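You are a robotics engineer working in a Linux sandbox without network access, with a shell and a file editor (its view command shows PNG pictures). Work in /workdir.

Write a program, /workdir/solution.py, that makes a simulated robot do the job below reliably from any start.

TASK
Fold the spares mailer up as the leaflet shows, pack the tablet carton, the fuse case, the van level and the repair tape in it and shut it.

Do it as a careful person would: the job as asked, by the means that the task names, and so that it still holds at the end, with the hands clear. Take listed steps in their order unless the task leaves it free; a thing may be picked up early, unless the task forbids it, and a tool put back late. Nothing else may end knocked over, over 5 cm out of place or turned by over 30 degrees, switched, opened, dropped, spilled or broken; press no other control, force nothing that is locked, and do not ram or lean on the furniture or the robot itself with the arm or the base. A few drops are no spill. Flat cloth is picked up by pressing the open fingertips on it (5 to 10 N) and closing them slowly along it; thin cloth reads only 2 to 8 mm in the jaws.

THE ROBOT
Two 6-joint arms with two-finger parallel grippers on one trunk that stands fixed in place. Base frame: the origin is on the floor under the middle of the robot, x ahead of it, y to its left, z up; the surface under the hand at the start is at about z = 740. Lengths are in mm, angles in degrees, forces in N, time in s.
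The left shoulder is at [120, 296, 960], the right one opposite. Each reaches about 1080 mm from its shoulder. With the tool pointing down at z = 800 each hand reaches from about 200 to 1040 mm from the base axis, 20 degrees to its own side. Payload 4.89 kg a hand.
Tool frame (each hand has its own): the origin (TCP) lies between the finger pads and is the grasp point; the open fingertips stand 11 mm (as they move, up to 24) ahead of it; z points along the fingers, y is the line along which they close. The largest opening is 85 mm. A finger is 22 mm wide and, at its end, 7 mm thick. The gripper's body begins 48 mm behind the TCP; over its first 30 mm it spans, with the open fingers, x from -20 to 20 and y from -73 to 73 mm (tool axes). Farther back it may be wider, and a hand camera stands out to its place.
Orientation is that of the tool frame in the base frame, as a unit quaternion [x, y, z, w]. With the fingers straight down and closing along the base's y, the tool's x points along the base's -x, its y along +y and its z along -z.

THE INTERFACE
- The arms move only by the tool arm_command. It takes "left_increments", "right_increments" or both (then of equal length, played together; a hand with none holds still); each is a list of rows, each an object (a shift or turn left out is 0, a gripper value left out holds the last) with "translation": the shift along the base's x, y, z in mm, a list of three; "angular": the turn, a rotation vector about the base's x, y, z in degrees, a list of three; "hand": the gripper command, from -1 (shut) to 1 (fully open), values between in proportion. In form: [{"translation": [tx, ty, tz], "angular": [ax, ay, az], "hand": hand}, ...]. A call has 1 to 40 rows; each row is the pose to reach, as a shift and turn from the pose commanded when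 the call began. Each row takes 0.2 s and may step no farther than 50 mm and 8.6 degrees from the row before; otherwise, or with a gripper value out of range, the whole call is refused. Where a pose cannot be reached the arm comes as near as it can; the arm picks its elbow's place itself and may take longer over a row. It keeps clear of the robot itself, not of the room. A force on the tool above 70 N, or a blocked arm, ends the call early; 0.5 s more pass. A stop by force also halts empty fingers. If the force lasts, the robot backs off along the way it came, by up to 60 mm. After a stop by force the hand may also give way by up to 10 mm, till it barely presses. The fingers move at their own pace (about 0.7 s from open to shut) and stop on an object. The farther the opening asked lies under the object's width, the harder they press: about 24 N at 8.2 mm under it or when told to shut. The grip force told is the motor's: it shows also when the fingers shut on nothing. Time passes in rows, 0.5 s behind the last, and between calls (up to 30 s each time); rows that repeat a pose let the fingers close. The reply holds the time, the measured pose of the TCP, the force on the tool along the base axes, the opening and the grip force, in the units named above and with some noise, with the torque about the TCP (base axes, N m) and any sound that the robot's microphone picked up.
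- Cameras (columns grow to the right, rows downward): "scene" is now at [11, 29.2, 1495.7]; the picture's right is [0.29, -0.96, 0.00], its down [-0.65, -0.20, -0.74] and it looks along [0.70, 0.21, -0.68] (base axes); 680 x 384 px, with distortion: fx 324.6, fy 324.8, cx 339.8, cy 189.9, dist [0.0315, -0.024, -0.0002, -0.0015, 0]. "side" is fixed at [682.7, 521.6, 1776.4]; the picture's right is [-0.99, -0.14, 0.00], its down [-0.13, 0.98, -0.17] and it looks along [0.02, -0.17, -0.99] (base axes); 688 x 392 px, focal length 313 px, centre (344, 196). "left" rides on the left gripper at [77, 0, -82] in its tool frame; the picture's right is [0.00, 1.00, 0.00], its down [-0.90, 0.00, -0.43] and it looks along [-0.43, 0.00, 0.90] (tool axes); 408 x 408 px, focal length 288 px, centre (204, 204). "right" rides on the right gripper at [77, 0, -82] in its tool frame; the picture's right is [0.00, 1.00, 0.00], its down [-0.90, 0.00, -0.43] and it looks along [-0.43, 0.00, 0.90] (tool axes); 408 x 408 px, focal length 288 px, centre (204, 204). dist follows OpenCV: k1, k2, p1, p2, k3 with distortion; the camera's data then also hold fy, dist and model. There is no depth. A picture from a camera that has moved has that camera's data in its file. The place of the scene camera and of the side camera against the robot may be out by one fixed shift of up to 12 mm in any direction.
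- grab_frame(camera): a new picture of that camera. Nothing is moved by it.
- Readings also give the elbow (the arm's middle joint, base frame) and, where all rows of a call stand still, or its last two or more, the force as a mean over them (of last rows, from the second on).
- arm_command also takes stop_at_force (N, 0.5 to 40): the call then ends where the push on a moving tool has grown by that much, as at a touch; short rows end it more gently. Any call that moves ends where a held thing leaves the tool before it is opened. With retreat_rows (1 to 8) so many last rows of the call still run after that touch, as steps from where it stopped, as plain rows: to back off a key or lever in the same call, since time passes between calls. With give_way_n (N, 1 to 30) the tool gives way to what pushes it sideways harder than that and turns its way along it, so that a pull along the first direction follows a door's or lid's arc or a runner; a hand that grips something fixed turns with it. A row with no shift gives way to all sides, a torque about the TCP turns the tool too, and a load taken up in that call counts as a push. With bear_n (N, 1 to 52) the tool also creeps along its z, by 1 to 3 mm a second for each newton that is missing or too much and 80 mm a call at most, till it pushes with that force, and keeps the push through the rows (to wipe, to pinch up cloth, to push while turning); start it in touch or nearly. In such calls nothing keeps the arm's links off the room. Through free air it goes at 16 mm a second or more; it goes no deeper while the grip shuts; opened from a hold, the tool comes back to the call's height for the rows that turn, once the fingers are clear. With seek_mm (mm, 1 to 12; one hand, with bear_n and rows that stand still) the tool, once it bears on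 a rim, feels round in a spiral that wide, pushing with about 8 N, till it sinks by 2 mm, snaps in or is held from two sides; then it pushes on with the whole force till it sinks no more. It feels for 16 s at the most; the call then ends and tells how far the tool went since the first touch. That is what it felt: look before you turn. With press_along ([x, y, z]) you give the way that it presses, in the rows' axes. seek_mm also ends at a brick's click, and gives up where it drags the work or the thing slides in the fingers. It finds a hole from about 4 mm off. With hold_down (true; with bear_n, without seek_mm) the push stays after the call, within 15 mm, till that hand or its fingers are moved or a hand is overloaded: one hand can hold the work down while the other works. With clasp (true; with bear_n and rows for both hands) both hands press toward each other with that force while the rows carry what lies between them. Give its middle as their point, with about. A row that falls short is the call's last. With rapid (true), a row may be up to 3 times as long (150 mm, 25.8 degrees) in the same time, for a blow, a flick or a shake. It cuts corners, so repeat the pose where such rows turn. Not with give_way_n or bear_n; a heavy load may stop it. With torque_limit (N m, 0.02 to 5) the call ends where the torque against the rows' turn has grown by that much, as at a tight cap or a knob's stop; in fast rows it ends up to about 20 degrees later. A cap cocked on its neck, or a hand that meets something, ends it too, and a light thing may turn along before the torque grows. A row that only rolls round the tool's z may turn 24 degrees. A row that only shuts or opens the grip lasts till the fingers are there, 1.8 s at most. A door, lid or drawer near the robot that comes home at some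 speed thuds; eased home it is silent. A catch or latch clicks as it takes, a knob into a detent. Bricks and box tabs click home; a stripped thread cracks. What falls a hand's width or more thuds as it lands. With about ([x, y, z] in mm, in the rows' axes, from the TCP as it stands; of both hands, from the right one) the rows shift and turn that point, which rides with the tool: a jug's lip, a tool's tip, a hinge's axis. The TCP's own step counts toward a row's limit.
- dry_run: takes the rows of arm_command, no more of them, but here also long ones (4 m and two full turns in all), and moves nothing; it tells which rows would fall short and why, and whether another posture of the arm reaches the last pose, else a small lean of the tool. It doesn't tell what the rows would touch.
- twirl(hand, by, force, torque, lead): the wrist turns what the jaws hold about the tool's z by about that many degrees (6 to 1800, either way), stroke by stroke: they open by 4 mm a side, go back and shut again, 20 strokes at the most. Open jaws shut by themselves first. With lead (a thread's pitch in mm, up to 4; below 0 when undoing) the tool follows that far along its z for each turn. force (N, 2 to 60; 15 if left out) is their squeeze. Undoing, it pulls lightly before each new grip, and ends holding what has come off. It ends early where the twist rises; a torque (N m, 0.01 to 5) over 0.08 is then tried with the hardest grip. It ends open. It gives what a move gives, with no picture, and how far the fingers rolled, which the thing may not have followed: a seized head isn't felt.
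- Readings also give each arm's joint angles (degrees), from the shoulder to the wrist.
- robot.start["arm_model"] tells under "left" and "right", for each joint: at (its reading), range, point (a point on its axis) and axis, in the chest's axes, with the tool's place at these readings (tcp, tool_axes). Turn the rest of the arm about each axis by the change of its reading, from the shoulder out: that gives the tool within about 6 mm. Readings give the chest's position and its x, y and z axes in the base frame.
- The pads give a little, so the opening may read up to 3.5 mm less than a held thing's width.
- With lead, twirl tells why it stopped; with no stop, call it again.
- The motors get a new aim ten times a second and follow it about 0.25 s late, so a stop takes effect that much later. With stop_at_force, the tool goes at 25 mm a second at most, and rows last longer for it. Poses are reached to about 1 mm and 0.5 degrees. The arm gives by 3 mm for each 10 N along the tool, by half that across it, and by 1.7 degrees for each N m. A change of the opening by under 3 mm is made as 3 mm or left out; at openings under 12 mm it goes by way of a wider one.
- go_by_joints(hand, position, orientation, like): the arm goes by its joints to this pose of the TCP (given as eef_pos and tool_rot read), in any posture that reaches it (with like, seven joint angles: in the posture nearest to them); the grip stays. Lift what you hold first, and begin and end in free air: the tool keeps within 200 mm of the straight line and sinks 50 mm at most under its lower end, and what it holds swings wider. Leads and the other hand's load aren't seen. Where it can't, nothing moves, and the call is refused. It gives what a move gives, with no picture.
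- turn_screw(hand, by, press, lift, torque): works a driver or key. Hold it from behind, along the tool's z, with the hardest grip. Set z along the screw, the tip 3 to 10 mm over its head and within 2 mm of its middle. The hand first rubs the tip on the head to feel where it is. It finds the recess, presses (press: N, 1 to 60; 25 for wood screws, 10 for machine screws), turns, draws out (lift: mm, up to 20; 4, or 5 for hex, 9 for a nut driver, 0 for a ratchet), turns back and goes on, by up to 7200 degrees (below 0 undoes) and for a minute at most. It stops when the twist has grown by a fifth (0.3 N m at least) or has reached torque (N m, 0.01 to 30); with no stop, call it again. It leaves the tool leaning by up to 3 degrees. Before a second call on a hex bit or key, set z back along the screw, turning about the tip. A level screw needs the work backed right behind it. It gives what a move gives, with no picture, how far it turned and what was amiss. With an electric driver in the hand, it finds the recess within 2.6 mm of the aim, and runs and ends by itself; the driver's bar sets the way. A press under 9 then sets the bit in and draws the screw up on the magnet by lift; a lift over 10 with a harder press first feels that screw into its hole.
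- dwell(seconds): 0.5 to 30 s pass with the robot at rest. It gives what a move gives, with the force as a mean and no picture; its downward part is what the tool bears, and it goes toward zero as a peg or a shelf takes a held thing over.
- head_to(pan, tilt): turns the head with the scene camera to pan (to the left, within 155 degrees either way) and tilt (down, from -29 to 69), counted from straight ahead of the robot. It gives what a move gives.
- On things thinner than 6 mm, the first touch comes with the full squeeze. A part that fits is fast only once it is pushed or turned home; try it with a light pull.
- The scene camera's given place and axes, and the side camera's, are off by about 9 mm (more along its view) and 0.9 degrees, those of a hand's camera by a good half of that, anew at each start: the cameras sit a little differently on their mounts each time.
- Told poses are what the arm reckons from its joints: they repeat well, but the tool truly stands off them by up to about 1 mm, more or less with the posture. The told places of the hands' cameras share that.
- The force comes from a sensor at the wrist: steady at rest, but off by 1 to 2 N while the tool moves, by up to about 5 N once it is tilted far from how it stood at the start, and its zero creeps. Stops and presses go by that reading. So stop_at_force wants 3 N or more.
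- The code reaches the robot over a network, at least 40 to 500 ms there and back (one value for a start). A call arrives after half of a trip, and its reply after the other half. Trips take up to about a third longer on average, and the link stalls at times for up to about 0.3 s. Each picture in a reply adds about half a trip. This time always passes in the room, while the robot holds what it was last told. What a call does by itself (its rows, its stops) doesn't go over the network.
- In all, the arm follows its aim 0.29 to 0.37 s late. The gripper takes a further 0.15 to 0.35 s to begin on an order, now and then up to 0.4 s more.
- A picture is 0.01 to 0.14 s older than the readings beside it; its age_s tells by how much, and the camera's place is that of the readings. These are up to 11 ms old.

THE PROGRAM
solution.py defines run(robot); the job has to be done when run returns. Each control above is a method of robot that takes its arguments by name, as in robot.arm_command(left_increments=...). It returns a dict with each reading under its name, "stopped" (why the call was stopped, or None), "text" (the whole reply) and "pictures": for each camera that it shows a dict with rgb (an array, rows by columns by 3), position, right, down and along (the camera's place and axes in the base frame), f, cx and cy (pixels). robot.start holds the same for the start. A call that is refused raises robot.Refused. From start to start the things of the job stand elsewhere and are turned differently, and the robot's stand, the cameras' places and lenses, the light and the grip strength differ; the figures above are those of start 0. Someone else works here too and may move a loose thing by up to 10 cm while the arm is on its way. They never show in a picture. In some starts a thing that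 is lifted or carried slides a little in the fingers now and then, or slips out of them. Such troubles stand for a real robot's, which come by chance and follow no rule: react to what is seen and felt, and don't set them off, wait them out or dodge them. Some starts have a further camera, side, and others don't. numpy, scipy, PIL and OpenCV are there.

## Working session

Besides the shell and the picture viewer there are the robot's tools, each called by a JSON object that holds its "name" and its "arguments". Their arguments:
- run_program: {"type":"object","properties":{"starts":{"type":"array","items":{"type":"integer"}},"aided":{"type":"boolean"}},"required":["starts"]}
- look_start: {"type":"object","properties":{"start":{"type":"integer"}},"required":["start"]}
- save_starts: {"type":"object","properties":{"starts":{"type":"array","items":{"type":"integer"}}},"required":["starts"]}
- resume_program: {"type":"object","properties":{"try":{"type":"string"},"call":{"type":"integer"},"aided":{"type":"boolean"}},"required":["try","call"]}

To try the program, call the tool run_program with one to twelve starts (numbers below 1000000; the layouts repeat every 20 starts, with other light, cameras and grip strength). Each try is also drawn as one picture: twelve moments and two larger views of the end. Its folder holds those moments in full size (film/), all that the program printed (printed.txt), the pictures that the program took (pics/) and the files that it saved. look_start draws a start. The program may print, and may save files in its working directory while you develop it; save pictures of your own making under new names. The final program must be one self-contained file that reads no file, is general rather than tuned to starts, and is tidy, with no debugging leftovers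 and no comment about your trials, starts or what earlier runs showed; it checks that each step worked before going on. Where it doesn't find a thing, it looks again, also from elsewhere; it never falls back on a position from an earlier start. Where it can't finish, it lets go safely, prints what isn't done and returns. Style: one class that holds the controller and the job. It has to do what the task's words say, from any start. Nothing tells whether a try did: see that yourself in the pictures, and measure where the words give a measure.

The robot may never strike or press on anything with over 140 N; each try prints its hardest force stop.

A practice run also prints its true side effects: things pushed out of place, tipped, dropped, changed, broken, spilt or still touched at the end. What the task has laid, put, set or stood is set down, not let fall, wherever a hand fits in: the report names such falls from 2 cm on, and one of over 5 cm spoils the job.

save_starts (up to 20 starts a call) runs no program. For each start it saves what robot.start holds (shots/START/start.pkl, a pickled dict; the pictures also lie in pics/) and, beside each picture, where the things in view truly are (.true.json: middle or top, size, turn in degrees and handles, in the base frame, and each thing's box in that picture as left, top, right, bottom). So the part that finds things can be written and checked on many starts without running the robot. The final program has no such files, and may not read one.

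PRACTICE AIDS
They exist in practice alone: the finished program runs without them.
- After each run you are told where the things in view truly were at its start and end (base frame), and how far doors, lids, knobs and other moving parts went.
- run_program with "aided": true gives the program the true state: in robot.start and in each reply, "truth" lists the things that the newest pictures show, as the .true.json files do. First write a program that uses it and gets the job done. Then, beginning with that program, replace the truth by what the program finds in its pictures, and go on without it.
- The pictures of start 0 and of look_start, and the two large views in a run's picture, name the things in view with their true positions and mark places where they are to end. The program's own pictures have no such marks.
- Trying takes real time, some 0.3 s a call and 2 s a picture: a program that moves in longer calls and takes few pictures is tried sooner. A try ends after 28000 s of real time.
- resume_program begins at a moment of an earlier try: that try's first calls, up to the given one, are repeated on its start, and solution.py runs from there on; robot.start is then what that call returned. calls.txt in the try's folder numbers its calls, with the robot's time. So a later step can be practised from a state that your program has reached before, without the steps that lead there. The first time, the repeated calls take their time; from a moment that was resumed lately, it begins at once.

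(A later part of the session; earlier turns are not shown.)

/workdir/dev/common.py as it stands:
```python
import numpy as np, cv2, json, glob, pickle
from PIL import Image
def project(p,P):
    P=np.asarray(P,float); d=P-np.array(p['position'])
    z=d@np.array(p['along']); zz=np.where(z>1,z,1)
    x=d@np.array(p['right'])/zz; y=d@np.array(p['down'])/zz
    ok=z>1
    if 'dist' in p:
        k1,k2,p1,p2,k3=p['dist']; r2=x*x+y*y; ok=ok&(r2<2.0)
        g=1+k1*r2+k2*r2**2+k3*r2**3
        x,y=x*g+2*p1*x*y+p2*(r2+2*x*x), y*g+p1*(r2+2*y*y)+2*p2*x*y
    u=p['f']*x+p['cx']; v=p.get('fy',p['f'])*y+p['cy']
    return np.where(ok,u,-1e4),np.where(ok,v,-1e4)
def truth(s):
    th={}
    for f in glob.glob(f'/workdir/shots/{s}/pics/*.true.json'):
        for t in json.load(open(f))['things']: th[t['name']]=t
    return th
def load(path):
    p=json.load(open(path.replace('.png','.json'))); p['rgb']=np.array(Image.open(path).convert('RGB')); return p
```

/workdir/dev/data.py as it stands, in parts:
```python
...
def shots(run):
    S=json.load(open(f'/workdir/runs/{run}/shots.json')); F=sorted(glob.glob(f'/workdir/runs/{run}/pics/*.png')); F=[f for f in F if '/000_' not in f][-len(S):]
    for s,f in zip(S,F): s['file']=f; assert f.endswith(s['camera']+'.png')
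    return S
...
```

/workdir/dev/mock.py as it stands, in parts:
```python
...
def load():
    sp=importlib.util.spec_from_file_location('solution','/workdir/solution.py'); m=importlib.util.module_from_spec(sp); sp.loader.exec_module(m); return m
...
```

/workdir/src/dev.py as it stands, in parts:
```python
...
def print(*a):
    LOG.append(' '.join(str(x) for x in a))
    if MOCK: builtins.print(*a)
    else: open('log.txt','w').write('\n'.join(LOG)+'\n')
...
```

View /workdir/runs/044_start147/film.png

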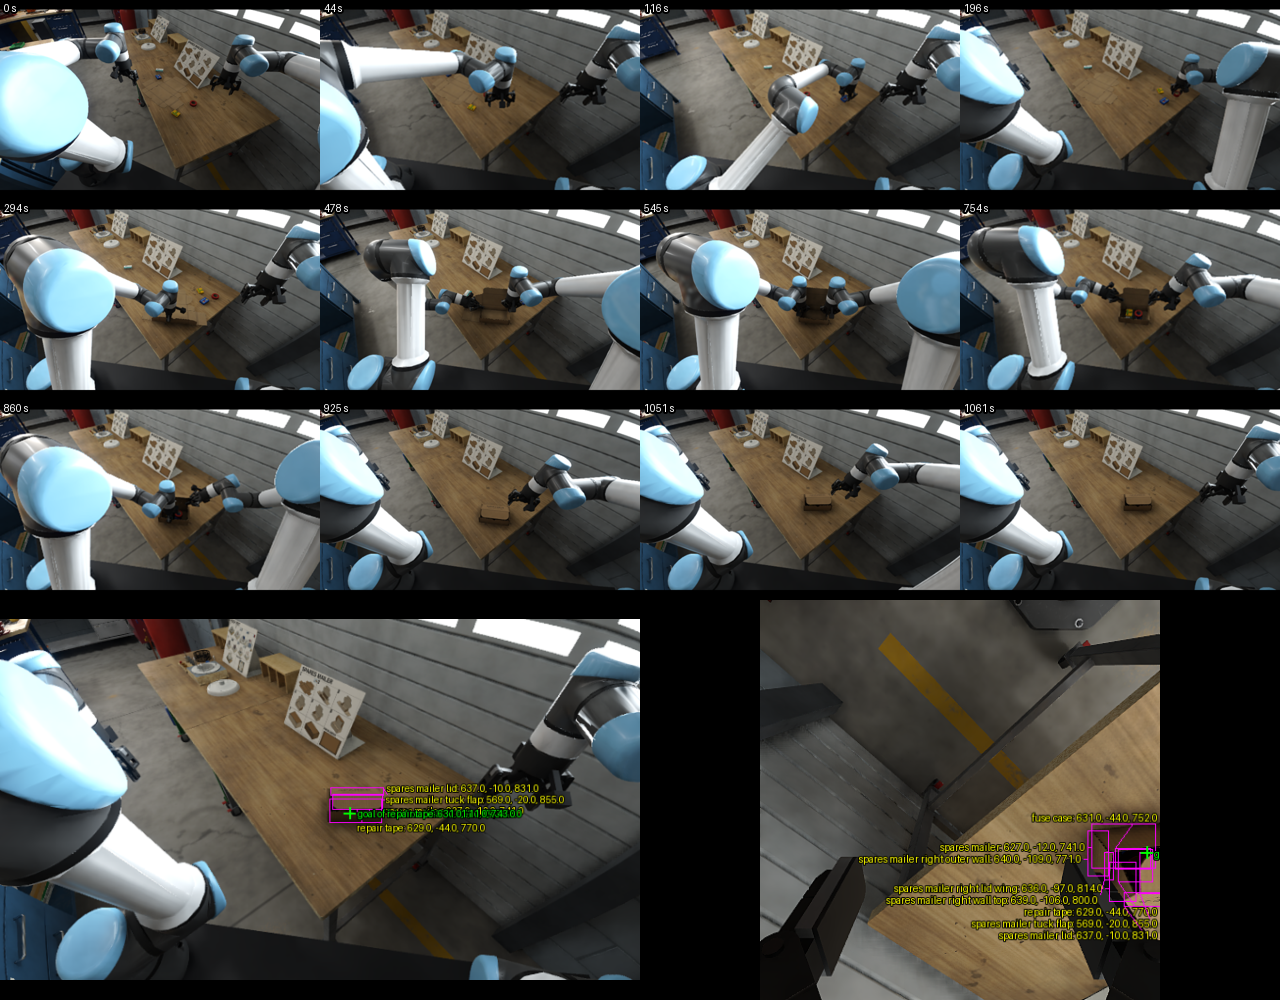

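```bash
cd /workdir; cat src/a_head.py src/b_motion.py
```

```text
"""Folds a card mailer, packs four spares in it and shuts it, with two arms.

Lengths are in mm and angles in degrees.  The mailer's own frame lies on the table under the
middle of its base: x to the right, y toward the lid, z up.  `side` is +1 for its right and -1
for its left; at the place of work each hand serves its own side.

Every step checks itself and raises RuntimeError after a mishap; it is then begun anew.
"""
import re
from collections import namedtuple
from contextlib import suppress
from itertools import combinations, product

import cv2
import numpy as np
from scipy import ndimage, optimize
from scipy.spatial import cKDTree
from scipy.spatial.transform import Rotation

TABLE = 740.0
CARD = 3.0
UP = np.array([0.0, 0.0, 1.0])
HAND = {1: "right", -1: "left"}
SIDE = {"right": 1, "left": -1}
ARM_AXIS = {"left": np.array([60.0, 420.0]), "right": np.array([60.0, -420.0])}
SHOULDER, ARM_LINK, ARM_RADIUS = 960.0, 408.5, 45.0
# The x and z of the upper front edge of the beam that carries both arms.
BEAM_EDGE = np.array([170.0, 800.0])
PARKING = {"left": np.array([430.0, 620.0, 1030.0]), "right": np.array([420.0, -330.0, 1060.0])}
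CAMERA = np.array([77.0, 0.0, -82.0])
OPEN, SHUT = 85.0, 0.0
FAST, BRISK, SLOW = 46.0, 24.0, 10.0

# In the mailer's frame: where its front wall is taken, and the plane of its upright lid.
FRONT_GRIP = np.array([-35.0, -56.5, 2.5])
LID_PLANE = 57.5
# How steeply the hand comes in to take the flat front wall, and how far its shutting jaws shove the blank.
FRONT_PITCH, FRONT_SHOVE = 30.0, 17.0
# The mailer's heading at the place of work: its front wall faces the robot.
WORK_YAW = -90.0

# Things to pack: length, width and height.
ITEMS = {
    "tablet carton": (78.0, 46.0, 19.0),
    "fuse case": (62.0, 44.0, 18.0),
    "van level": (56.0, 44.0, 16.0),
    "repair tape": (54.0, 54.0, 19.0),
}

# Where each is set down in the mailer: two layers of two, clear of the lid's flaps.
STOWAGE = {
    "tablet carton": (-32.0, 6.0, CARD),
    "fuse case": (32.0, 7.0, CARD),
    "van level": (-32.0, 7.0, CARD + 19),
    "repair tape": (32.0, 7.0, CARD + 18),
}

# A pose of the TCP, with the opening of the jaws and the length of a row on the way there.
Pose = namedtuple("Pose", "p R gap pace", defaults=(None, FAST))
# A way to take a thing: how awkward it is, the hand's pose and the width between the pads.
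Grasp = namedtuple("Grasp", "cost pose span")


def vec(*values):
    return np.array(values, float)


def unit(v):
    return np.asarray(v, float) / np.linalg.norm(v)


def sind(angle):
    return np.sin(np.radians(angle))


def cosd(angle):
    return np.cos(np.radians(angle))


def wrap(angle, period=360.0):
    return (angle + period / 2) % period - period / 2


def bearing(v):
    return np.degrees(np.arctan2(v[1], v[0]))


def heading(angle):
    return vec(cosd(angle), sind(angle), 0)


def turn(axis, angle):
    return Rotation.from_rotvec(unit(axis) * np.radians(angle)).as_matrix()


def axes(z, x):
    """The tool orientation with this z axis and an x axis as near as can be to `x`."""
    z = unit(z)
    x = unit(np.asarray(x, float) - z * np.dot(x, z))
    return np.column_stack([x, np.cross(z, x), z])


def finger_length(gap):
    """How far the fingertips stand ahead of the TCP at this opening."""
    return 24.3 - 13.3 * (gap / OPEN) ** 2.1


def shifted(pose, by, **changes):
    return pose._replace(p=pose.p + by, **changes)


def drawn_back(pose, by, **changes):
    return shifted(pose, -pose.R[:, 2] * by, **changes)


def swung(pose, pivot, axis, angle, **changes):
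    rotation = turn(axis, angle)
    return pose._replace(p=pivot + rotation @ (pose.p - pivot), R=rotation @ pose.R, **changes)


def homeward(hand, point):
    """The direction from a point to the axis that this arm turns about."""
    return bearing(ARM_AXIS[hand] - point[:2])


def wrist_joints(hand, pose):
    """Where the three joints of the wrist are from the shoulder, the hand's own first."""
    wrist = pose.p - 242 * pose.R[:, 2] - vec(*ARM_AXIS[hand], SHOULDER)
    offset = np.degrees(np.arcsin(min(1, 127 / np.hypot(*wrist[:2]))))
    out = heading(bearing(wrist) - SIDE[hand] * offset)
    middle = wrist - 100 * unit(np.cross(pose.R[:, 2], np.cross(UP, out)))
    return wrist, middle, out * (middle @ out) + UP * middle[2]


def spare_reach(hand, pose):
    """How far the arm is from being stretched straight, folded right up or on the robot's own beam in this pose."""
    joint = wrist_joints(hand, pose)[2]
    stretch = np.linalg.norm(joint)
    over_beam = np.linalg.norm(np.maximum(0, vec(ARM_AXIS[hand][0], SHOULDER) + joint[::2] - BEAM_EDGE))
    return min(2 * ARM_LINK - stretch, stretch - 160, over_beam - 63)


def skeleton(hand, pose):
    """Points along the hand, its camera, the wrist and the forearm."""
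    *joints, last = wrist_joints(hand, pose)
    elbow = last / 2 + axes(last, UP)[:, 0] * np.sqrt(max(0, ARM_LINK ** 2 - last @ last / 4))
    chain = [pose.p + pose.R @ point for point in ((0, 0, -40), (55, 0, -90), (0, 0, -120))]
    chain += [vec(*ARM_AXIS[hand], SHOULDER) + joint for joint in (*joints, last, elbow)]
    return np.vstack([np.linspace(a, b, 8) for a, b in zip(chain, chain[1:])])


def overlook(point, height, azimuth):
    """A pose with the tool straight down and the hand's camera, from this direction, on a point of the table."""
    out = heading(azimuth)
    return Pose(point + UP * height + out * (0.477 * (height + 82) - 77), axes(-UP, out), OPEN)


def fingertip_on(hand, point, lean):
    """A pose with the shut fingertips on a point, and the hand leaning back toward its arm."""
    home = heading(homeward(hand, point))
    rotation = axes(-home * sind(lean) - UP * cosd(lean), home)
    return Pose(point - rotation @ (11, 0, finger_length(SHUT)), rotation, SHUT)


def die_cut():
    """The blank's panels: parent, a point on the hinge, the outward direction and the outline."""
    def both(half):
        return half + [(-x, y) for x, y in reversed(half)]

    panels = {
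        "base": (None, (0, 0), (0, 0), both([(98.2, -56.5), (98.2, 56.5)])),
        "front": ("base", (0, -56.5), (0, -1), both([(95, -56.5), (95, -114.5)])),
        "back": ("base", (0, 56.5), (0, 1), both([(95, 56.5), (95, 114.8)])),
        "lid": ("back", (0, 114.8), (0, 1), both([(87, 114.8), (87, 224.2)])),
        "tuck": ("lid", (0, 224.2), (0, 1), both([(84, 224.2), (84, 255), (78, 270), (64, 276)])),
    }
    ear = [(95, 59.5), (145, 59.5), (145, 100), (122, 113), (95, 113)]
    wing = [(87, 118), (103, 123), (118, 138), (135, 166), (135, 206), (87, 218)]
    for side, hand in HAND.items():
        for name, parent, outline in (
            ("front ear", "front", [(x, -y) for x, y in ear]),
            ("back ear", "back", ear),
            ("outer wall", "base", [(98.2, -58), (156.3, -58), (156.3, 58), (98.2, 58)]),
            ("wall top", hand + " outer wall", [(156.3, -55), (163.1, -55), (163.1, 55), (156.3, 55)]),
            ("inner wall", hand + " wall top", [(163.1, -54), (220, -52), (220, 52), (163.1, 54)]),
            ("wing", "lid", wing),
        ):
            panels[f"{hand} {name}"] = (parent, (side * outline[0][0], 0), (side, 0),
                                        [(side * x, y) for x, y in outline])
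    return panels


PANELS = die_cut()


def folded(angles):
    """Where each panel is when the creases stand at these angles: a rotation and a shift."""
    frames = {"base": (np.eye(3), np.zeros(3))}
    for name, (parent, hinge, out, _) in list(PANELS.items())[1:]:
        bend, pivot = turn(np.cross((*out, 0), UP), angles[name]), vec(*hinge, CARD / 2)
        rotation, shift = frames[parent]
        frames[name] = (rotation @ bend, rotation @ (pivot - bend @ pivot) + shift)
    return frames


def edge_points(name):
    """Points along a panel's edges on both faces, with their directions.  The base has four slots, too."""
    corners = np.array(PANELS[name][3], float)
    lines = [(a, b, z, 7) for a, b in zip(corners, np.roll(corners, -1, 0)) for z in (0, CARD)]
    if name == "base":
        lines += [(vec(sx * x, sy * 19), vec(sx * x, sy * 41), CARD, 2) for sx, sy, x in product(HAND, HAND, (90, 94))]
    samples = [((*(a + (b - a) * t), z), (*unit(b - a), 0)) for a, b, z, step in lines
               for count in [max(1, round(np.linalg.norm(b - a) / step))] for t in (np.arange(count) + 0.5) / count]
    return np.array(samples).transpose(1, 0, 2)


EDGES = {name: edge_points(name) for name in PANELS}
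BLANK = np.vstack([points[points[:, 2] == 0][::3] for points, _ in EDGES.values()])


def swept(places):
    """Points on the flat blank's edges at each of these places and headings."""
    return np.vstack([origin + BLANK @ turn(UP, yaw).T for origin, yaw in places])


def visible_edges(angles, eye):
    """The card's edges that can be seen from `eye`: points, directions and panels, in the mailer's frame."""
    frames = folded(angles)
    points = np.vstack([EDGES[name][0] @ R.T + p for name, (R, p) in frames.items()])
    directions = np.vstack([EDGES[name][1] @ R.T for name, (R, _) in frames.items()])
    owners = np.concatenate([[name] * len(EDGES[name][0]) for name in frames])
    shown = np.ones(len(points), bool)
    for name, (R, p) in frames.items():
        start, end = (points - p) @ R - UP * CARD / 2, (eye - p) @ R - UP * CARD / 2
        crossing = start + (end - start) * (start[:, 2] / (start[:, 2] - end[2] + 1e-9))[:, None]
        corners = np.array(PANELS[name][3])
        sides = np.roll(corners, -1, 0) - corners
        offsets = crossing[:, None, :2] - corners
        turns = sides[:, 0] * offsets[..., 1] - sides[:, 1] * offsets[..., 0]
        shown &= ~((start[:, 2] * end[2] < 0) & ((turns > 0).all(1) | (turns < 0).all(1)))
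    return points[shown], directions[shown], owners[shown]


def project(shot, points):
    """Where points show in a picture: columns, rows and whether they lie inside it."""
    view = (points - shot["position"]) @ np.array([shot["right"], shot["down"], shot["along"]]).T
    x, y = (np.clip(view[..., i] / np.maximum(view[..., 2], 1), -1.5, 1.5) for i in (0, 1))
    k1, k2, p1, p2, k3 = shot.get("dist", (0,) * 5)
    r2 = x * x + y * y
    gain = 1 + r2 * (k1 + r2 * (k2 + r2 * k3))
    x, y = x * gain + 2 * p1 * x * y + p2 * (r2 + 2 * x * x), y * gain + p1 * (r2 + 2 * y * y) + 2 * p2 * x * y
    u, v = shot["f"] * x + shot["cx"] - 0.5, shot.get("fy", shot["f"]) * y + shot["cy"] - 0.5
    rows, columns = shot["rgb"].shape[:2]
    return u.astype("f4"), v.astype("f4"), (u > 1) & (v > 1) & (u < columns - 2) & (v < rows - 2) & (r2 < 2)


def table_points(shot, pixels):
    """The points of the table top that show at these pixels of a hand's camera."""
    slopes = (pixels + 0.5 - (shot["cx"], shot["cy"])) / shot["f"]
    rays = slopes @ np.array([shot["right"], shot["down"]]) + shot["along"]
    return shot["position"] + rays * ((TABLE - shot["position"][2]) / rays[:, 2:])


def plan_view(shot, centre, radius, cell, height=0.0):
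    """A picture laid out on a level grid: its points, their colours and which are in view."""
    steps = np.arange(-radius, radius, cell)
    x, y = np.meshgrid(centre[0] + steps, centre[1] + steps, indexing="ij")
    points = np.dstack([x, y, np.full(x.shape, TABLE + height)])
    u, v, seen = project(shot, points)
    return points, cv2.remap(shot["rgb"], u, v, cv2.INTER_LINEAR).astype("f4"), seen


def remounted(shot, error):
    """A picture's data, put right for a shift and a turn of the camera on its mount."""
    frame = np.column_stack([shot["right"], shot["down"], shot["along"]])
    right, down, along = (frame @ Rotation.from_rotvec(error[3:], degrees=True).as_matrix()).T
    return {**shot, "position": shot["position"] + frame @ error[:3], "right": right, "down": down, "along": along}


def brownish(colours, seen):
    """Which pixels in view show wood or card, thin dark lines included."""
    if not seen.any():
        return seen
    soft = cv2.GaussianBlur(colours, (0, 0), 1) + 8
    warmth = np.log(soft[..., 0] / soft[..., 2])
    return seen & ~ndimage.binary_opening(warmth < 0.4 * np.percentile(warmth[seen], 75), iterations=3)


def edge_field(colours, seen, outlines=False):
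    """For each pixel the strength and the doubled direction of the edge through it, on wood and card only.

    With `outlines`, their edges against other things count as well.
    """
    logs = np.log(cv2.GaussianBlur(colours, (0, 0), 0.7) + 12)
    tint = cv2.GaussianBlur(logs[..., 1] - logs[..., 2], (0, 0), 1)
    field = sum((cv2.Sobel(layer, -1, 1, 0) + 1j * cv2.Sobel(layer, -1, 0, 1)) ** 2
                for layer in (logs.mean(2), 1.5 * tint))
    brown = brownish(colours, seen)
    inner = ndimage.binary_erosion(brown, iterations=3)
    usable = ndimage.binary_dilation(brown, iterations=3) if outlines else inner
    field = usable * field / (abs(field) + (4 * np.median(abs(field[inner])) if inner.any() else 0) + 1e-9)
    field = np.dstack([field.real, field.imag]).astype("f4")
    return (field - cv2.GaussianBlur(field, (0, 0), 12)) * usable[..., None]


def picture_edges(shot, outlines=False):
    return edge_field(shot["rgb"].astype("f4"), np.ones(shot["rgb"].shape[:2], bool), outlines)


def edge_match(shot, field, edges, origin, yaw):
    """How well each edge point agrees with the picture, with the mailer at this place."""
    u, v, _ = project(shot, origin + np.array([edges[0], edges[0] + edges[1]]) @ turn(UP, yaw).T)
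    run = u[1] - u[0] + 1j * (v[1] - v[0])
    found = cv2.remap(field, u[:1], v[:1], cv2.INTER_LINEAR)[0]
    return -((found[:, 0] + 1j * found[:, 1]) * np.conj(run / (abs(run) + 1e-9)) ** 2).real


def item_colours(name, colours, seen):
    """Which pixels may belong to a thing, and which have its telling colour, judged against the wood."""
    wood = brownish(colours, seen)
    if not wood.any():
        return wood, wood
    logs = np.log(cv2.GaussianBlur(colours, (0, 0), 0.8) + 8)
    logs -= np.median(logs[wood], axis=0)
    red, yellow, light = logs[..., 0] - logs[..., 1], logs[..., 1] - logs[..., 2], logs[..., 1]
    white = (np.hypot(red, yellow) > 0.2) & (red < 0) & (abs(yellow + 0.2) < 0.22) & (light > -0.6)
    body, key = {
        "tablet carton": (white, red < -0.38),
        "fuse case": (yellow < -0.42, yellow < -0.55),
        "van level": (yellow > 0.3, yellow > 0.5),
        "repair tape": (red > 0.25, red > 0.45),
    }[name]
    return body & seen, body & key & seen


class MailerJob:
    def __init__(self, robot):
        self.robot = robot
        self.readings = robot.start
        self.aim = {hand: Pose(*self.measured(hand), min(OPEN, self.opening(hand))) for hand in SIDE}
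        self.mount_errors = {hand: np.zeros(6) for hand in SIDE}
        self.clicks = 0
        # The table: its near corner, the ways along and in from its front edge, its depth and what stands on it.
        self.corner = self.edge = self.inward = self.depth = self.fixtures = self.workplace = None
        # The mailer: its place, its creases and the last picture it was found in.
        self.origin = self.yaw = self.view = None
        self.angles = dict.fromkeys(PANELS, 0.0)
        # The place and heading of each thing that is still to be packed.
        self.items = {}

    # ------------------------------------------------------------------ moving the arms

    def measured(self, hand):
        return (np.array(self.readings[hand + "_eef_pos"], float),
                Rotation.from_quat(self.readings[hand + "_tool_rot"]).as_matrix())

    def opening(self, hand):
        return self.readings[hand + "_grip_width"]

    def take_readings(self, reply):
        self.readings = reply
        self.clicks += "".join(re.findall(r"heard:.*", reply["text"])).count("click")

    def wait(self, seconds):
        self.take_readings(self.robot.dwell(seconds=seconds))

    def rows(self, hand, path):
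        """Cuts a path into rows that the arm accepts."""
        last, rows = self.aim[hand], []
        for pose in path:
            spin = Rotation.from_matrix(pose.R @ last.R.T).as_rotvec(degrees=True)
            count = max(np.linalg.norm(pose.p - last.p) / pose.pace, np.linalg.norm(spin) / min(8.3, pose.pace / 2.5))
            count = max(1, int(np.ceil(count - 1e-6)))
            gap = last.gap if pose.gap is None else pose.gap
            rows += [Pose(last.p + (pose.p - last.p) * t, Rotation.from_rotvec(spin * t, degrees=True).as_matrix() @ last.R, gap)
                     for t in np.arange(1, count + 1) / count]
            last = rows[-1]
        return rows

    def increments(self, hand, rows):
        start = self.aim[hand]
        return [{"translation": (row.p - start.p).round(3).tolist(),
                 "angular": Rotation.from_matrix(row.R @ start.R.T).as_rotvec(degrees=True).round(4).tolist(),
                 "hand": float(np.clip(2 * row.gap / OPEN - 1, -1, 1))} for row in rows]

    def move(self, paths, **options):
        """Plays one path for each hand named, together.  Tells whether a touch that was asked for ended it."""
        todo = {hand: self.rows(hand, path) for hand, path in paths.items()}
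        while any(todo.values()):
            count, before = min(40, max(map(len, todo.values()))), dict(self.aim)
            batch = {hand: (rows + rows[-1:] * 40)[:count] for hand, rows in todo.items() if rows}
            self.take_readings(self.robot.arm_command(
                **{hand + "_increments": self.increments(hand, rows) for hand, rows in batch.items()}, **options))
            stop = self.readings["stopped"] or ""
            short = re.search(r"hand out of reach.*", self.readings["text"])
            row = re.search(r"row (\d+)", stop or (short.group() if short else ""))
            done = int(np.clip(int(row.group(1)), 1, count)) if row else count
            for hand, rows in batch.items():
                self.aim[hand] = rows[done - 1]
                if stop or short or "bear_n" in options:
                    self.aim[hand] = Pose(*self.measured(hand), rows[done - 1].gap)
                todo[hand] = self.rows(hand, (rows[done - 1:] if stop else []) + todo[hand][count:])
            if stop and "left the tool" not in stop:
                if "as much as was asked" in stop:
                    return True
                raise RuntimeError(stop)
            if not stop and any(np.linalg.norm(self.aim[hand].p - rows[-1].p) > 25 for hand, rows in batch.items()):
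                # At the end of its reach an arm may have no way out but the one that it came by.
                self.move({hand: [row._replace(gap=None) for row in [before[hand], *rows][:done][:-5:-1]]
                           for hand, rows in batch.items()})
                raise RuntimeError("a hand fell short of its aim")
        return False

    def go(self, hand, *path, **options):
        return self.move({hand: path}, **options)

    def jaws(self, hand, gap):
        self.go(hand, self.aim[hand]._replace(gap=gap))

    def pinches(self, hand):
        """Whether the shut jaws have card between them."""
        return self.aim[hand].gap == SHUT and 1.5 < self.opening(hand) < 11

    def check_pinch(self, hand, what):
        if not self.pinches(hand):
            raise RuntimeError(f"the {hand} hand has no hold on the {what}")

    def pinch(self, hand, what):
        self.jaws(hand, SHUT)
        self.check_pinch(hand, what)

    def travel(self, hand, goal):
        """Goes up, across and down to a pose, high enough to pass over the mailer as it stands."""
        height = TABLE + (265 if self.angles["back"] else 150)
        way = []
        if np.linalg.norm((goal.p - self.aim[hand].p)[:2]) > 40:
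            for pose in (self.aim[hand], goal):
                pose = shifted(pose, UP * max(0.0, height - pose.p[2]), pace=FAST)
                while spare_reach(hand, pose) < 10 and np.linalg.norm(ARM_AXIS[hand] - pose.p[:2]) > 600:
                    pose = shifted(pose, 10 * heading(homeward(hand, pose.p)))
                way += [pose, pose]
        self.go(hand, *way, goal)

    def park(self, hand):
        """Takes a hand out of the other one's way and out of the head's view."""
        if np.linalg.norm(self.aim[hand].p - PARKING[hand]) > 10:
            self.travel(hand, Pose(PARKING[hand], axes(-UP, (-1, 0, 0))))

    def back_off(self, hand):
        """Opens a hand, draws it back along its fingers and then forward, away from an upright lid."""
        if self.aim[hand].p[2] < TABLE + 200:
            self.jaws(hand, min(OPEN, self.opening(hand) + 28))
            steep = self.aim[hand].R[2, 2] < -0.85
            path = [drawn_back(self.aim[hand], 55 if steep else 90, pace=BRISK)]
            if self.angles["back"] and abs(self.local(path[0].p)[1]) < 120:
                path.append(shifted(path[0], self.along(0, -60, 60), pace=FAST))
            self.go(hand, *path)

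    # ------------------------------------------------------------------ poses on the mailer

    def along(self, *direction):
        return turn(UP, self.yaw) @ vec(*direction)

    def world(self, *point):
        return self.origin + self.along(*point)

    def local(self, points):
        return (points - self.origin) @ turn(UP, self.yaw)

    def tip(self, point, z, x, gap=SHUT, pace=FAST):
        """The pose that has the fingertips, once shut, at a point of the mailer's frame."""
        rotation = turn(UP, self.yaw) @ axes(z, x)
        return Pose(self.world(*point) - rotation[:, 2] * finger_length(SHUT), rotation, gap, pace)

    def open_tips(self, point, z, x, gap, pace=FAST):
        """The pose that has this point midway between the fingertips, as they stand at this opening."""
        return drawn_back(self.tip(point, z, x, gap, pace), finger_length(gap) - finger_length(SHUT))

    def leaning(self, side, point, lean, gap=SHUT, pace=FAST, x=(0, -1, 0)):
        """As `tip`, with the hand leaning out toward its own side."""
        return self.tip(point, (-side * sind(lean), 0, -cosd(lean)), x, gap, pace)

    def lookout(self, side):
        """Where a hand waits, clear of the mailer and with its camera on it."""
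        return self.leaning(side, (side * 110, -60, 195), 20, OPEN)

    def top_view(self, side):
        """Where a hand's camera looks down into the mailer and on the lid's flaps."""
        return self.leaning(side, (side * 85, 10, 280), 8, OPEN)

    def let_go(self, side):
        self.back_off(HAND[side])
        self.go(HAND[side], self.lookout(side))
```

```bash
cd /workdir/dev; cat crop.py | head -40; python3 - <<'E'
import json
s=json.load(open('../runs/044_start147/shots.json'))
print(type(s), len(s))
for x in (s[-14:] if isinstance(s,list) else list(s.items())[-14:]): print(str(x)[:200])
E
ls ../runs/044_start147/pics | grep png | tail -22; cat ../src/dev.py
```

```text
import json,glob,sys,numpy as np,cv2
from PIL import Image
from common import *
run=sys.argv[1]; cam=sys.argv[2]; a,b=int(sys.argv[3]),int(sys.argv[4]); cols=int(sys.argv[5]); Z=int(sys.argv[6]) if len(sys.argv)>6 else 320
S=json.load(open(f'../runs/{run}/shots.json')); F=[f for f in sorted(glob.glob(f'../runs/{run}/pics/*.png'))]
F=F[-len(S):]
out=[]
for s,f in zip(S,F):
    if not(a<=s['n']<=b) or s['camera'] not in cam: continue
    p=load(f); im=p['rgb']
    if s['camera']=='scene' and s['origin']:
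        u,v=project(p,np.array(s['origin'])+(0,0,110)); W=75; K=Z/2/W
        im=cv2.warpAffine(im,np.array([[K,0,K*(W-u+.5)],[0,K,K*(W-v+.5)]],float),(Z,Z),flags=cv2.INTER_CUBIC)
    else: im=cv2.resize(im,(Z,Z),interpolation=cv2.INTER_AREA)
    im=np.clip(255*(im/255.)**.8,0,255).astype('u1'); cv2.putText(im,str(s['n']),(3,14),0,.5,(255,255,0),1)
    out.append(im)
while len(out)%cols: out.append(out[0]*0)
Image.fromarray(np.vstack([np.hstack(out[i:i+cols]) for i in range(0,len(out),cols)])).save('/tmp/m.png'); print(len(out))
<class 'list'> 95
{'n': 404, 'camera': 'right', 'truth': {'spares mailer': {'name': 'spares mailer', 'centre': [514.0, 0.0, 741.0], 'size': [196.0, 113.0, 3.0], 'yaw': -91.0, 'tilt': 0, 'foot_top_z': [740.0, 743.0]}, '
{'n': 407, 'camera': 'right', 'truth': {'spares mailer': {'name': 'spares mailer', 'centre': [514.0, 0.0, 741.0], 'size': [196.0, 113.0, 3.0], 'yaw': -91.0, 'tilt': 0, 'foot_top_z': [740.0, 743.0]}, '
{'n': 413, 'camera': 'scene', 'truth': {'spares mailer': {'name': 'spares mailer', 'centre': [536.0, -1.0, 756.0], 'size': [196.0, 113.0, 3.0], 'yaw': -91.0, 'tilt': 15, 'foot_top_z': [740.0, 771.0]},
{'n': 416, 'camera': 'scene', 'truth': {'spares mailer': {'name': 'spares mailer', 'centre': [550.0, -6.0, 741.0], 'size': [196.0, 113.0, 3.0], 'yaw': -88.0, 'tilt': 0, 'foot_top_z': [740.0, 743.0]}, 
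{'n': 419, 'camera': 'right', 'truth': {'spares mailer': {'name': 'spares mailer', 'centre': [550.0, -6.0, 741.0], 'size': [196.0, 113.0, 3.0], 'yaw': -88.0, 'tilt': 0, 'foot_top_z': [740.0, 743.0]}, 
{'n': 422, 'camera': 'right', 'truth': {'spares mailer': {'name': 'spares mailer', 'centre': [550.0, -6.0, 741.0], 'size': [196.0, 113.0, 3.0], 'yaw': -88.0, 'tilt': 0, 'foot_top_z': [740.0, 743.0]}, 
{'n': 428, 'camera': 'scene', 'truth': {'spares mailer': {'name': 'spares mailer', 'centre': [572.0, -5.0, 755.0], 'size': [196.0, 113.0, 3.0], 'yaw': -87.0, 'tilt': 14, 'foot_top_z': [740.0, 771.0]},
{'n': 431, 'camera': 'scene', 'truth': {'spares mailer': {'name': 'spares mailer', 'centre': [588.0, -10.0, 741.0], 'size': [196.0, 113.0, 3.0], 'yaw': -86.0, 'tilt': 0, 'foot_top_z': [740.0, 743.0]},
{'n': 434, 'camera': 'right', 'truth': {'spares mailer': {'name': 'spares mailer', 'centre': [588.0, -10.0, 741.0], 'size': [196.0, 113.0, 3.0], 'yaw': -86.0, 'tilt': 0, 'foot_top_z': [740.0, 743.0]},
{'n': 437, 'camera': 'right', 'truth': {'spares mailer': {'name': 'spares mailer', 'centre': [588.0, -10.0, 741.0], 'size': [196.0, 113.0, 3.0], 'yaw': -86.0, 'tilt': 0, 'foot_top_z': [740.0, 743.0]},
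{'n': 443, 'camera': 'scene', 'truth': {'spares mailer': {'name': 'spares mailer', 'centre': [612.0, -8.0, 756.0], 'size': [196.0, 113.0, 3.0], 'yaw': -86.0, 'tilt': 15, 'foot_top_z': [740.0, 771.0]},
{'n': 446, 'camera': 'scene', 'truth': {'spares mailer': {'name': 'spares mailer', 'centre': [627.0, -12.0, 741.0], 'size': [196.0, 113.0, 3.0], 'yaw': -82.0, 'tilt': 0, 'foot_top_z': [740.0, 743.0]},
{'n': 449, 'camera': 'right', 'truth': {'spares mailer': {'name': 'spares mailer', 'centre': [627.0, -12.0, 741.0], 'size': [196.0, 113.0, 3.0], 'yaw': -82.0, 'tilt': 0, 'foot_top_z': [740.0, 743.0]},
{'n': 451, 'camera': 'scene', 'truth': {'spares mailer': {'name': 'spares mailer', 'centre': [627.0, -12.0, 741.0], 'size': [196.0, 113.0, 3.0], 'yaw': -82.0, 'tilt': 0, 'foot_top_z': [740.0, 743.0]},
412_left.png
418_left.png
424_right.png
429_scene.png
433_right.png
440_right.png
448_scene.png
451_scene.png
454_right.png
457_right.png
463_scene.png
466_scene.png
469_right.png
472_right.png
478_scene.png
481_scene.png
484_right.png
487_right.png
493_scene.png
496_scene.png
499_right.png
501_scene.png


# ---------------------------------------------------------------- development wrapper
import builtins, json, inspect, time
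np.set_printoptions(suppress=True,precision=1)
LOG=[]; MOCK=False; DBG=None
def print(*a):
    LOG.append(' '.join(str(x) for x in a))
    if MOCK: builtins.print(*a)
    else: open('log.txt','w').write('\n'.join(LOG)+'\n')
NAMES={'front wall':'front','back wall':'back','tuck flap':'tuck','left lid wing':'left wing','right lid wing':'right wing'}
class Spy:
    def __init__(s,robot):
        s._r=robot; s.start=robot.start; s.Refused=robot.Refused; s.tr={}; s.n=0; s.fresh={}; s.take(robot.start)
    def take(s,o):
        if o.get('truth'): s.fresh={}
        for t in o.get('truth',[]) or []:
            n=t['name'].replace('spares mailer ',''); n=NAMES.get(n,n)
            if 'centre' in t and n in list(ITEMS)+['spares mailer'] and n in s.tr and not MOCK:
                d=vec(*t['centre'])-s.tr[n]['centre']
                if n in ITEMS and np.linalg.norm(d)>15 and t['centre'][2]<752 and s.tr[n]['centre'][2]<752: print('   MOVED',s.n,n,d)
            s.tr[n]=t; s.fresh[n]=t
    def __getattr__(s,name):
        f=getattr(s._r,name)
        def call(**kw):
            o=f(**kw); s.take(o); s.n+=1
            if o.get('stopped') and not MOCK and 'as much as' not in o['stopped']: print('   STOP',s.n,o['stopped'][:110],where())
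            for l in o.get('text','').split('\n'):
                if any(w in l for w in ('short','sound','click','thud','heard')): print('   TEXT',s.n,l[:200],where())
            return o
        return call
def where(): return '/'.join([f.function for f in inspect.stack() if f.function not in('where','call','move','go','insist','<module>','<genexpr>','<listcomp>','f','run','jaws')][:2])
def short(n): return ''.join(w[0] for w in n.split()) if ' ' in n else n
class Dev(MailerJob):
    def __init__(s,robot):
        super().__init__(Spy(robot)); s.shots=[]; s.aided=bool(robot.start.get('truth'))
    def picture(s,camera):
        shot=super().picture(camera)
        if not MOCK:
            s.shots.append(dict(n=s.robot.n,camera=camera,truth=dict(s.robot.fresh),alltruth=dict(s.robot.tr),origin=s.origin,yaw=s.yaw,angles=dict(s.angles),items=dict(s.items),mounts=s.mount_errors.copy(),table=[s.corner,s.edge,s.inward,s.depth,s.workplace],readings={k:v for k,v in s.readings.items() if k not in('pictures','truth','arm_model','text')},caller=[f.function for f in inspect.stack()[1:7]]))
            json.dump(s.shots,open('shots.json','w'),default=lambda o:np.asarray(o).tolist())
        return shot
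    def tag(s): return f"{s.robot.n} t{s.readings['t']:.0f}"
    def hands(s): return ' | '+' '.join(f"{h[0].upper()} {np.round(s.readings[h+'_wrist_force'])} {s.opening(h)}" for h in('left','right'))
    def state(s):
        m=s.robot.tr.get('spares mailer')
        if not m or s.origin is None: return ''
        return 'off %s %.1f tilt %s '%(s.local(vec(*m['centre']))[:2],wrap(m['yaw']-s.yaw),m['tilt'])+' '.join(f"{short(k)}={t['now']:.0f}" for k,t in s.robot.fresh.items() if 'now' in t and abs(t['now'])>2 and abs(t['now']-s.angles[k])>2.5)
    def note(s,tag,*cams):
        if s.aided and not MOCK:
            for c in cams: s.picture(c)
        print(s.tag(),tag,s.state() if cams else '',s.hands())
    def best_fit(s,*a):
        r=super().best_fit(*a); s.fits.append('%.2f'%r[0]); return r
    def track(s,shot,*a):
        s.fits=[]; o=s.origin; r=super().track(shot,*a)
        print(s.tag(),'track',s.shots[-1]['camera'][0],r,'/'.join(s.fits),'moved %.0f'%np.linalg.norm(s.origin-o),s.state()); return r
    def crease_angle(s,name,*a):
        r=super().crease_angle(name,*a); print('      crease',name,r,'true',s.robot.fresh.get(name,{}).get('now')); return r
    def sight(s,name,shot):
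        r=super().sight(name,shot); t=s.robot.tr.get(name)
        print(s.tag(),'sight',short(name),r,*([(s.items[name][0]-t['centre'])[:2],round(wrap(s.items[name][1]-t['yaw'],180))] if t else [s.items[name][0][:2]])); return r
    def hold_of(s,name,hand,e):
        r=super().hold_of(name,hand,e); t=s.robot.tr.get(name)
        print(s.tag(),'hold',short(name),'seen',(r-e)[:2],*(['true',vec(*t['centre'])-UP*ITEMS[name][2]/2-s.aim[hand].p-e] if t else []),s.hands(),s.readings[hand+'_grasp_force']); return r
    def lies_in_mailer(s,name):
        r=super().lies_in_mailer(name); t=s.robot.tr.get(name)
        if r: print(s.tag(),'in',short(name),r,*([s.local(vec(*t['centre']))] if t else []))
        return r
    def refine_edge(s,shot):
        c=s.corner; super().refine_edge(shot); print('table',c,bearing(s.edge),s.depth,'edge shift %.0f'%((s.corner-c)@s.inward),'now %.0f'%(s.corner@s.inward),'work',s.workplace,'mounts',s.mount_errors)
def after(name,*cams):
    def f(s,*a,**k):
        try: return getattr(MailerJob,name)(s,*a,**k)
        finally: s.note(name+str([x if isinstance(x,(str,int)) else round(float(x)) for x in a if np.isscalar(x)]),*cams)
    setattr(Dev,name,f)
for n in('twist','slide','pick','set_down','pinch','draw_nearer'): after(n)
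for n in('fetch_blank','latch_side_wall','wait'): after(n,'scene')
def run(robot):
    import pickle
    class J(Dev):
        def survey(j):
            super().survey(); pickle.dump(dict(corner=j.corner,edge=j.edge,inward=j.inward,depth=j.depth,fixtures=j.fixtures.data,workplace=j.workplace),open('survey.pkl','wb'))
    j=J(robot); j.run(); j.note('end','scene')
```

```bash
cd /workdir/dev; python3 crop.py 044_start147 right,left,scene 338 419 4 400; cp /tmp/m.png /tmp/m1.png; python3 - <<'E'
import json
S=json.load(open('../runs/044_start147/shots.json'))
for s in S:
    if 380<=s['n']<=404:
        print(s['n'],s['camera'],{k:(round(v['now'],1) if 'now' in v else v.get('centre')) for k,v in s['truth'].items()})
E
```

```text
20
380 scene {'spares mailer': [515.0, 4.0, 742.0], 'tablet carton': [522.0, 35.0, 753.0], 'inside': None, 'fuse case': [521.0, -28.0, 752.0], 'van level': [524.0, 37.0, 770.0], 'repair tape': [521.0, -27.0, 771.0], 'right wing': 160.3, 'front': 89.9, 'right wall top': 81.2, 'left front ear': 89.5, 'lid': -0.2, 'right back ear': 89.5, 'left inner wall': 96.6, 'left wall top': 82.6, 'right inner wall': 98.0, 'left outer wall': 89.6}
384 right {'spares mailer': [515.0, 3.0, 742.0], 'tablet carton': [523.0, 34.0, 753.0], 'inside': None, 'fuse case': [521.0, -29.0, 752.0], 'van level': [524.0, 37.0, 770.0], 'repair tape': [521.0, -27.0, 771.0], 'front': 89.8, 'left front ear': 89.5, 'left inner wall': 96.6, 'left wall top': 82.6, 'left outer wall': 89.6, 'left back ear': 89.5, 'back': 90.4, 'right front ear': 89.5, 'left wing': 91.7, 'right inner wall': 98.0}
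391 right {'spares mailer': [515.0, 3.0, 741.0], 'tablet carton': [522.0, 34.0, 752.0], 'inside': None, 'fuse case': [521.0, -29.0, 752.0], 'van level': [524.0, 37.0, 770.0], 'repair tape': [521.0, -27.0, 770.0], 'right wing': 94.9, 'tuck': 59.2, 'right wall top': 81.2, 'right front ear': 89.5, 'lid': -0.3, 'right inner wall': 98.0, 'right outer wall': 89.6, 'right back ear': 89.5, 'front': 89.8, 'left wing': 91.7}
398 scene {'spares mailer': [515.0, 2.0, 741.0], 'tablet carton': [522.0, 35.0, 752.0], 'inside': None, 'fuse case': [521.0, -30.0, 752.0], 'van level': [524.0, 37.0, 770.0], 'repair tape': [521.0, -28.0, 770.0], 'tuck': 41.5, 'front': 91.3, 'lid': 86.8, 'left wing': 91.7, 'left front ear': 89.5, 'right wing': 94.7, 'left wall top': 82.6, 'right front ear': 89.5, 'right wall top': 81.2, 'left inner wall': 96.6}
401 scene {'spares mailer': [514.0, 0.0, 741.0], 'tablet carton': [520.0, 32.0, 752.0], 'inside': None, 'fuse case': [520.0, -32.0, 752.0], 'van level': [522.0, 34.0, 770.0], 'repair tape': [520.0, -31.0, 770.0], 'tuck': 50.9, 'right wing': 94.7, 'right wall top': 81.2, 'lid': 53.0, 'right front ear': 89.5, 'right inner wall': 98.0, 'right outer wall': 89.6, 'right back ear': 89.5, 'front': 90.9, 'back': 91.3}
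404 right {'spares mailer': [514.0, 0.0, 741.0], 'tablet carton': [520.0, 32.0, 752.0], 'inside': None, 'fuse case': [520.0, -32.0, 752.0], 'van level': [522.0, 34.0, 770.0], 'repair tape': [520.0, -31.0, 770.0], 'tuck': 50.9, 'right wing': 94.7, 'right wall top': 81.2, 'lid': 53.0, 'right front ear': 89.5, 'right inner wall': 98.0, 'right outer wall': 89.6, 'right back ear': 89.5, 'front': 90.9, 'back': 91.3}
```

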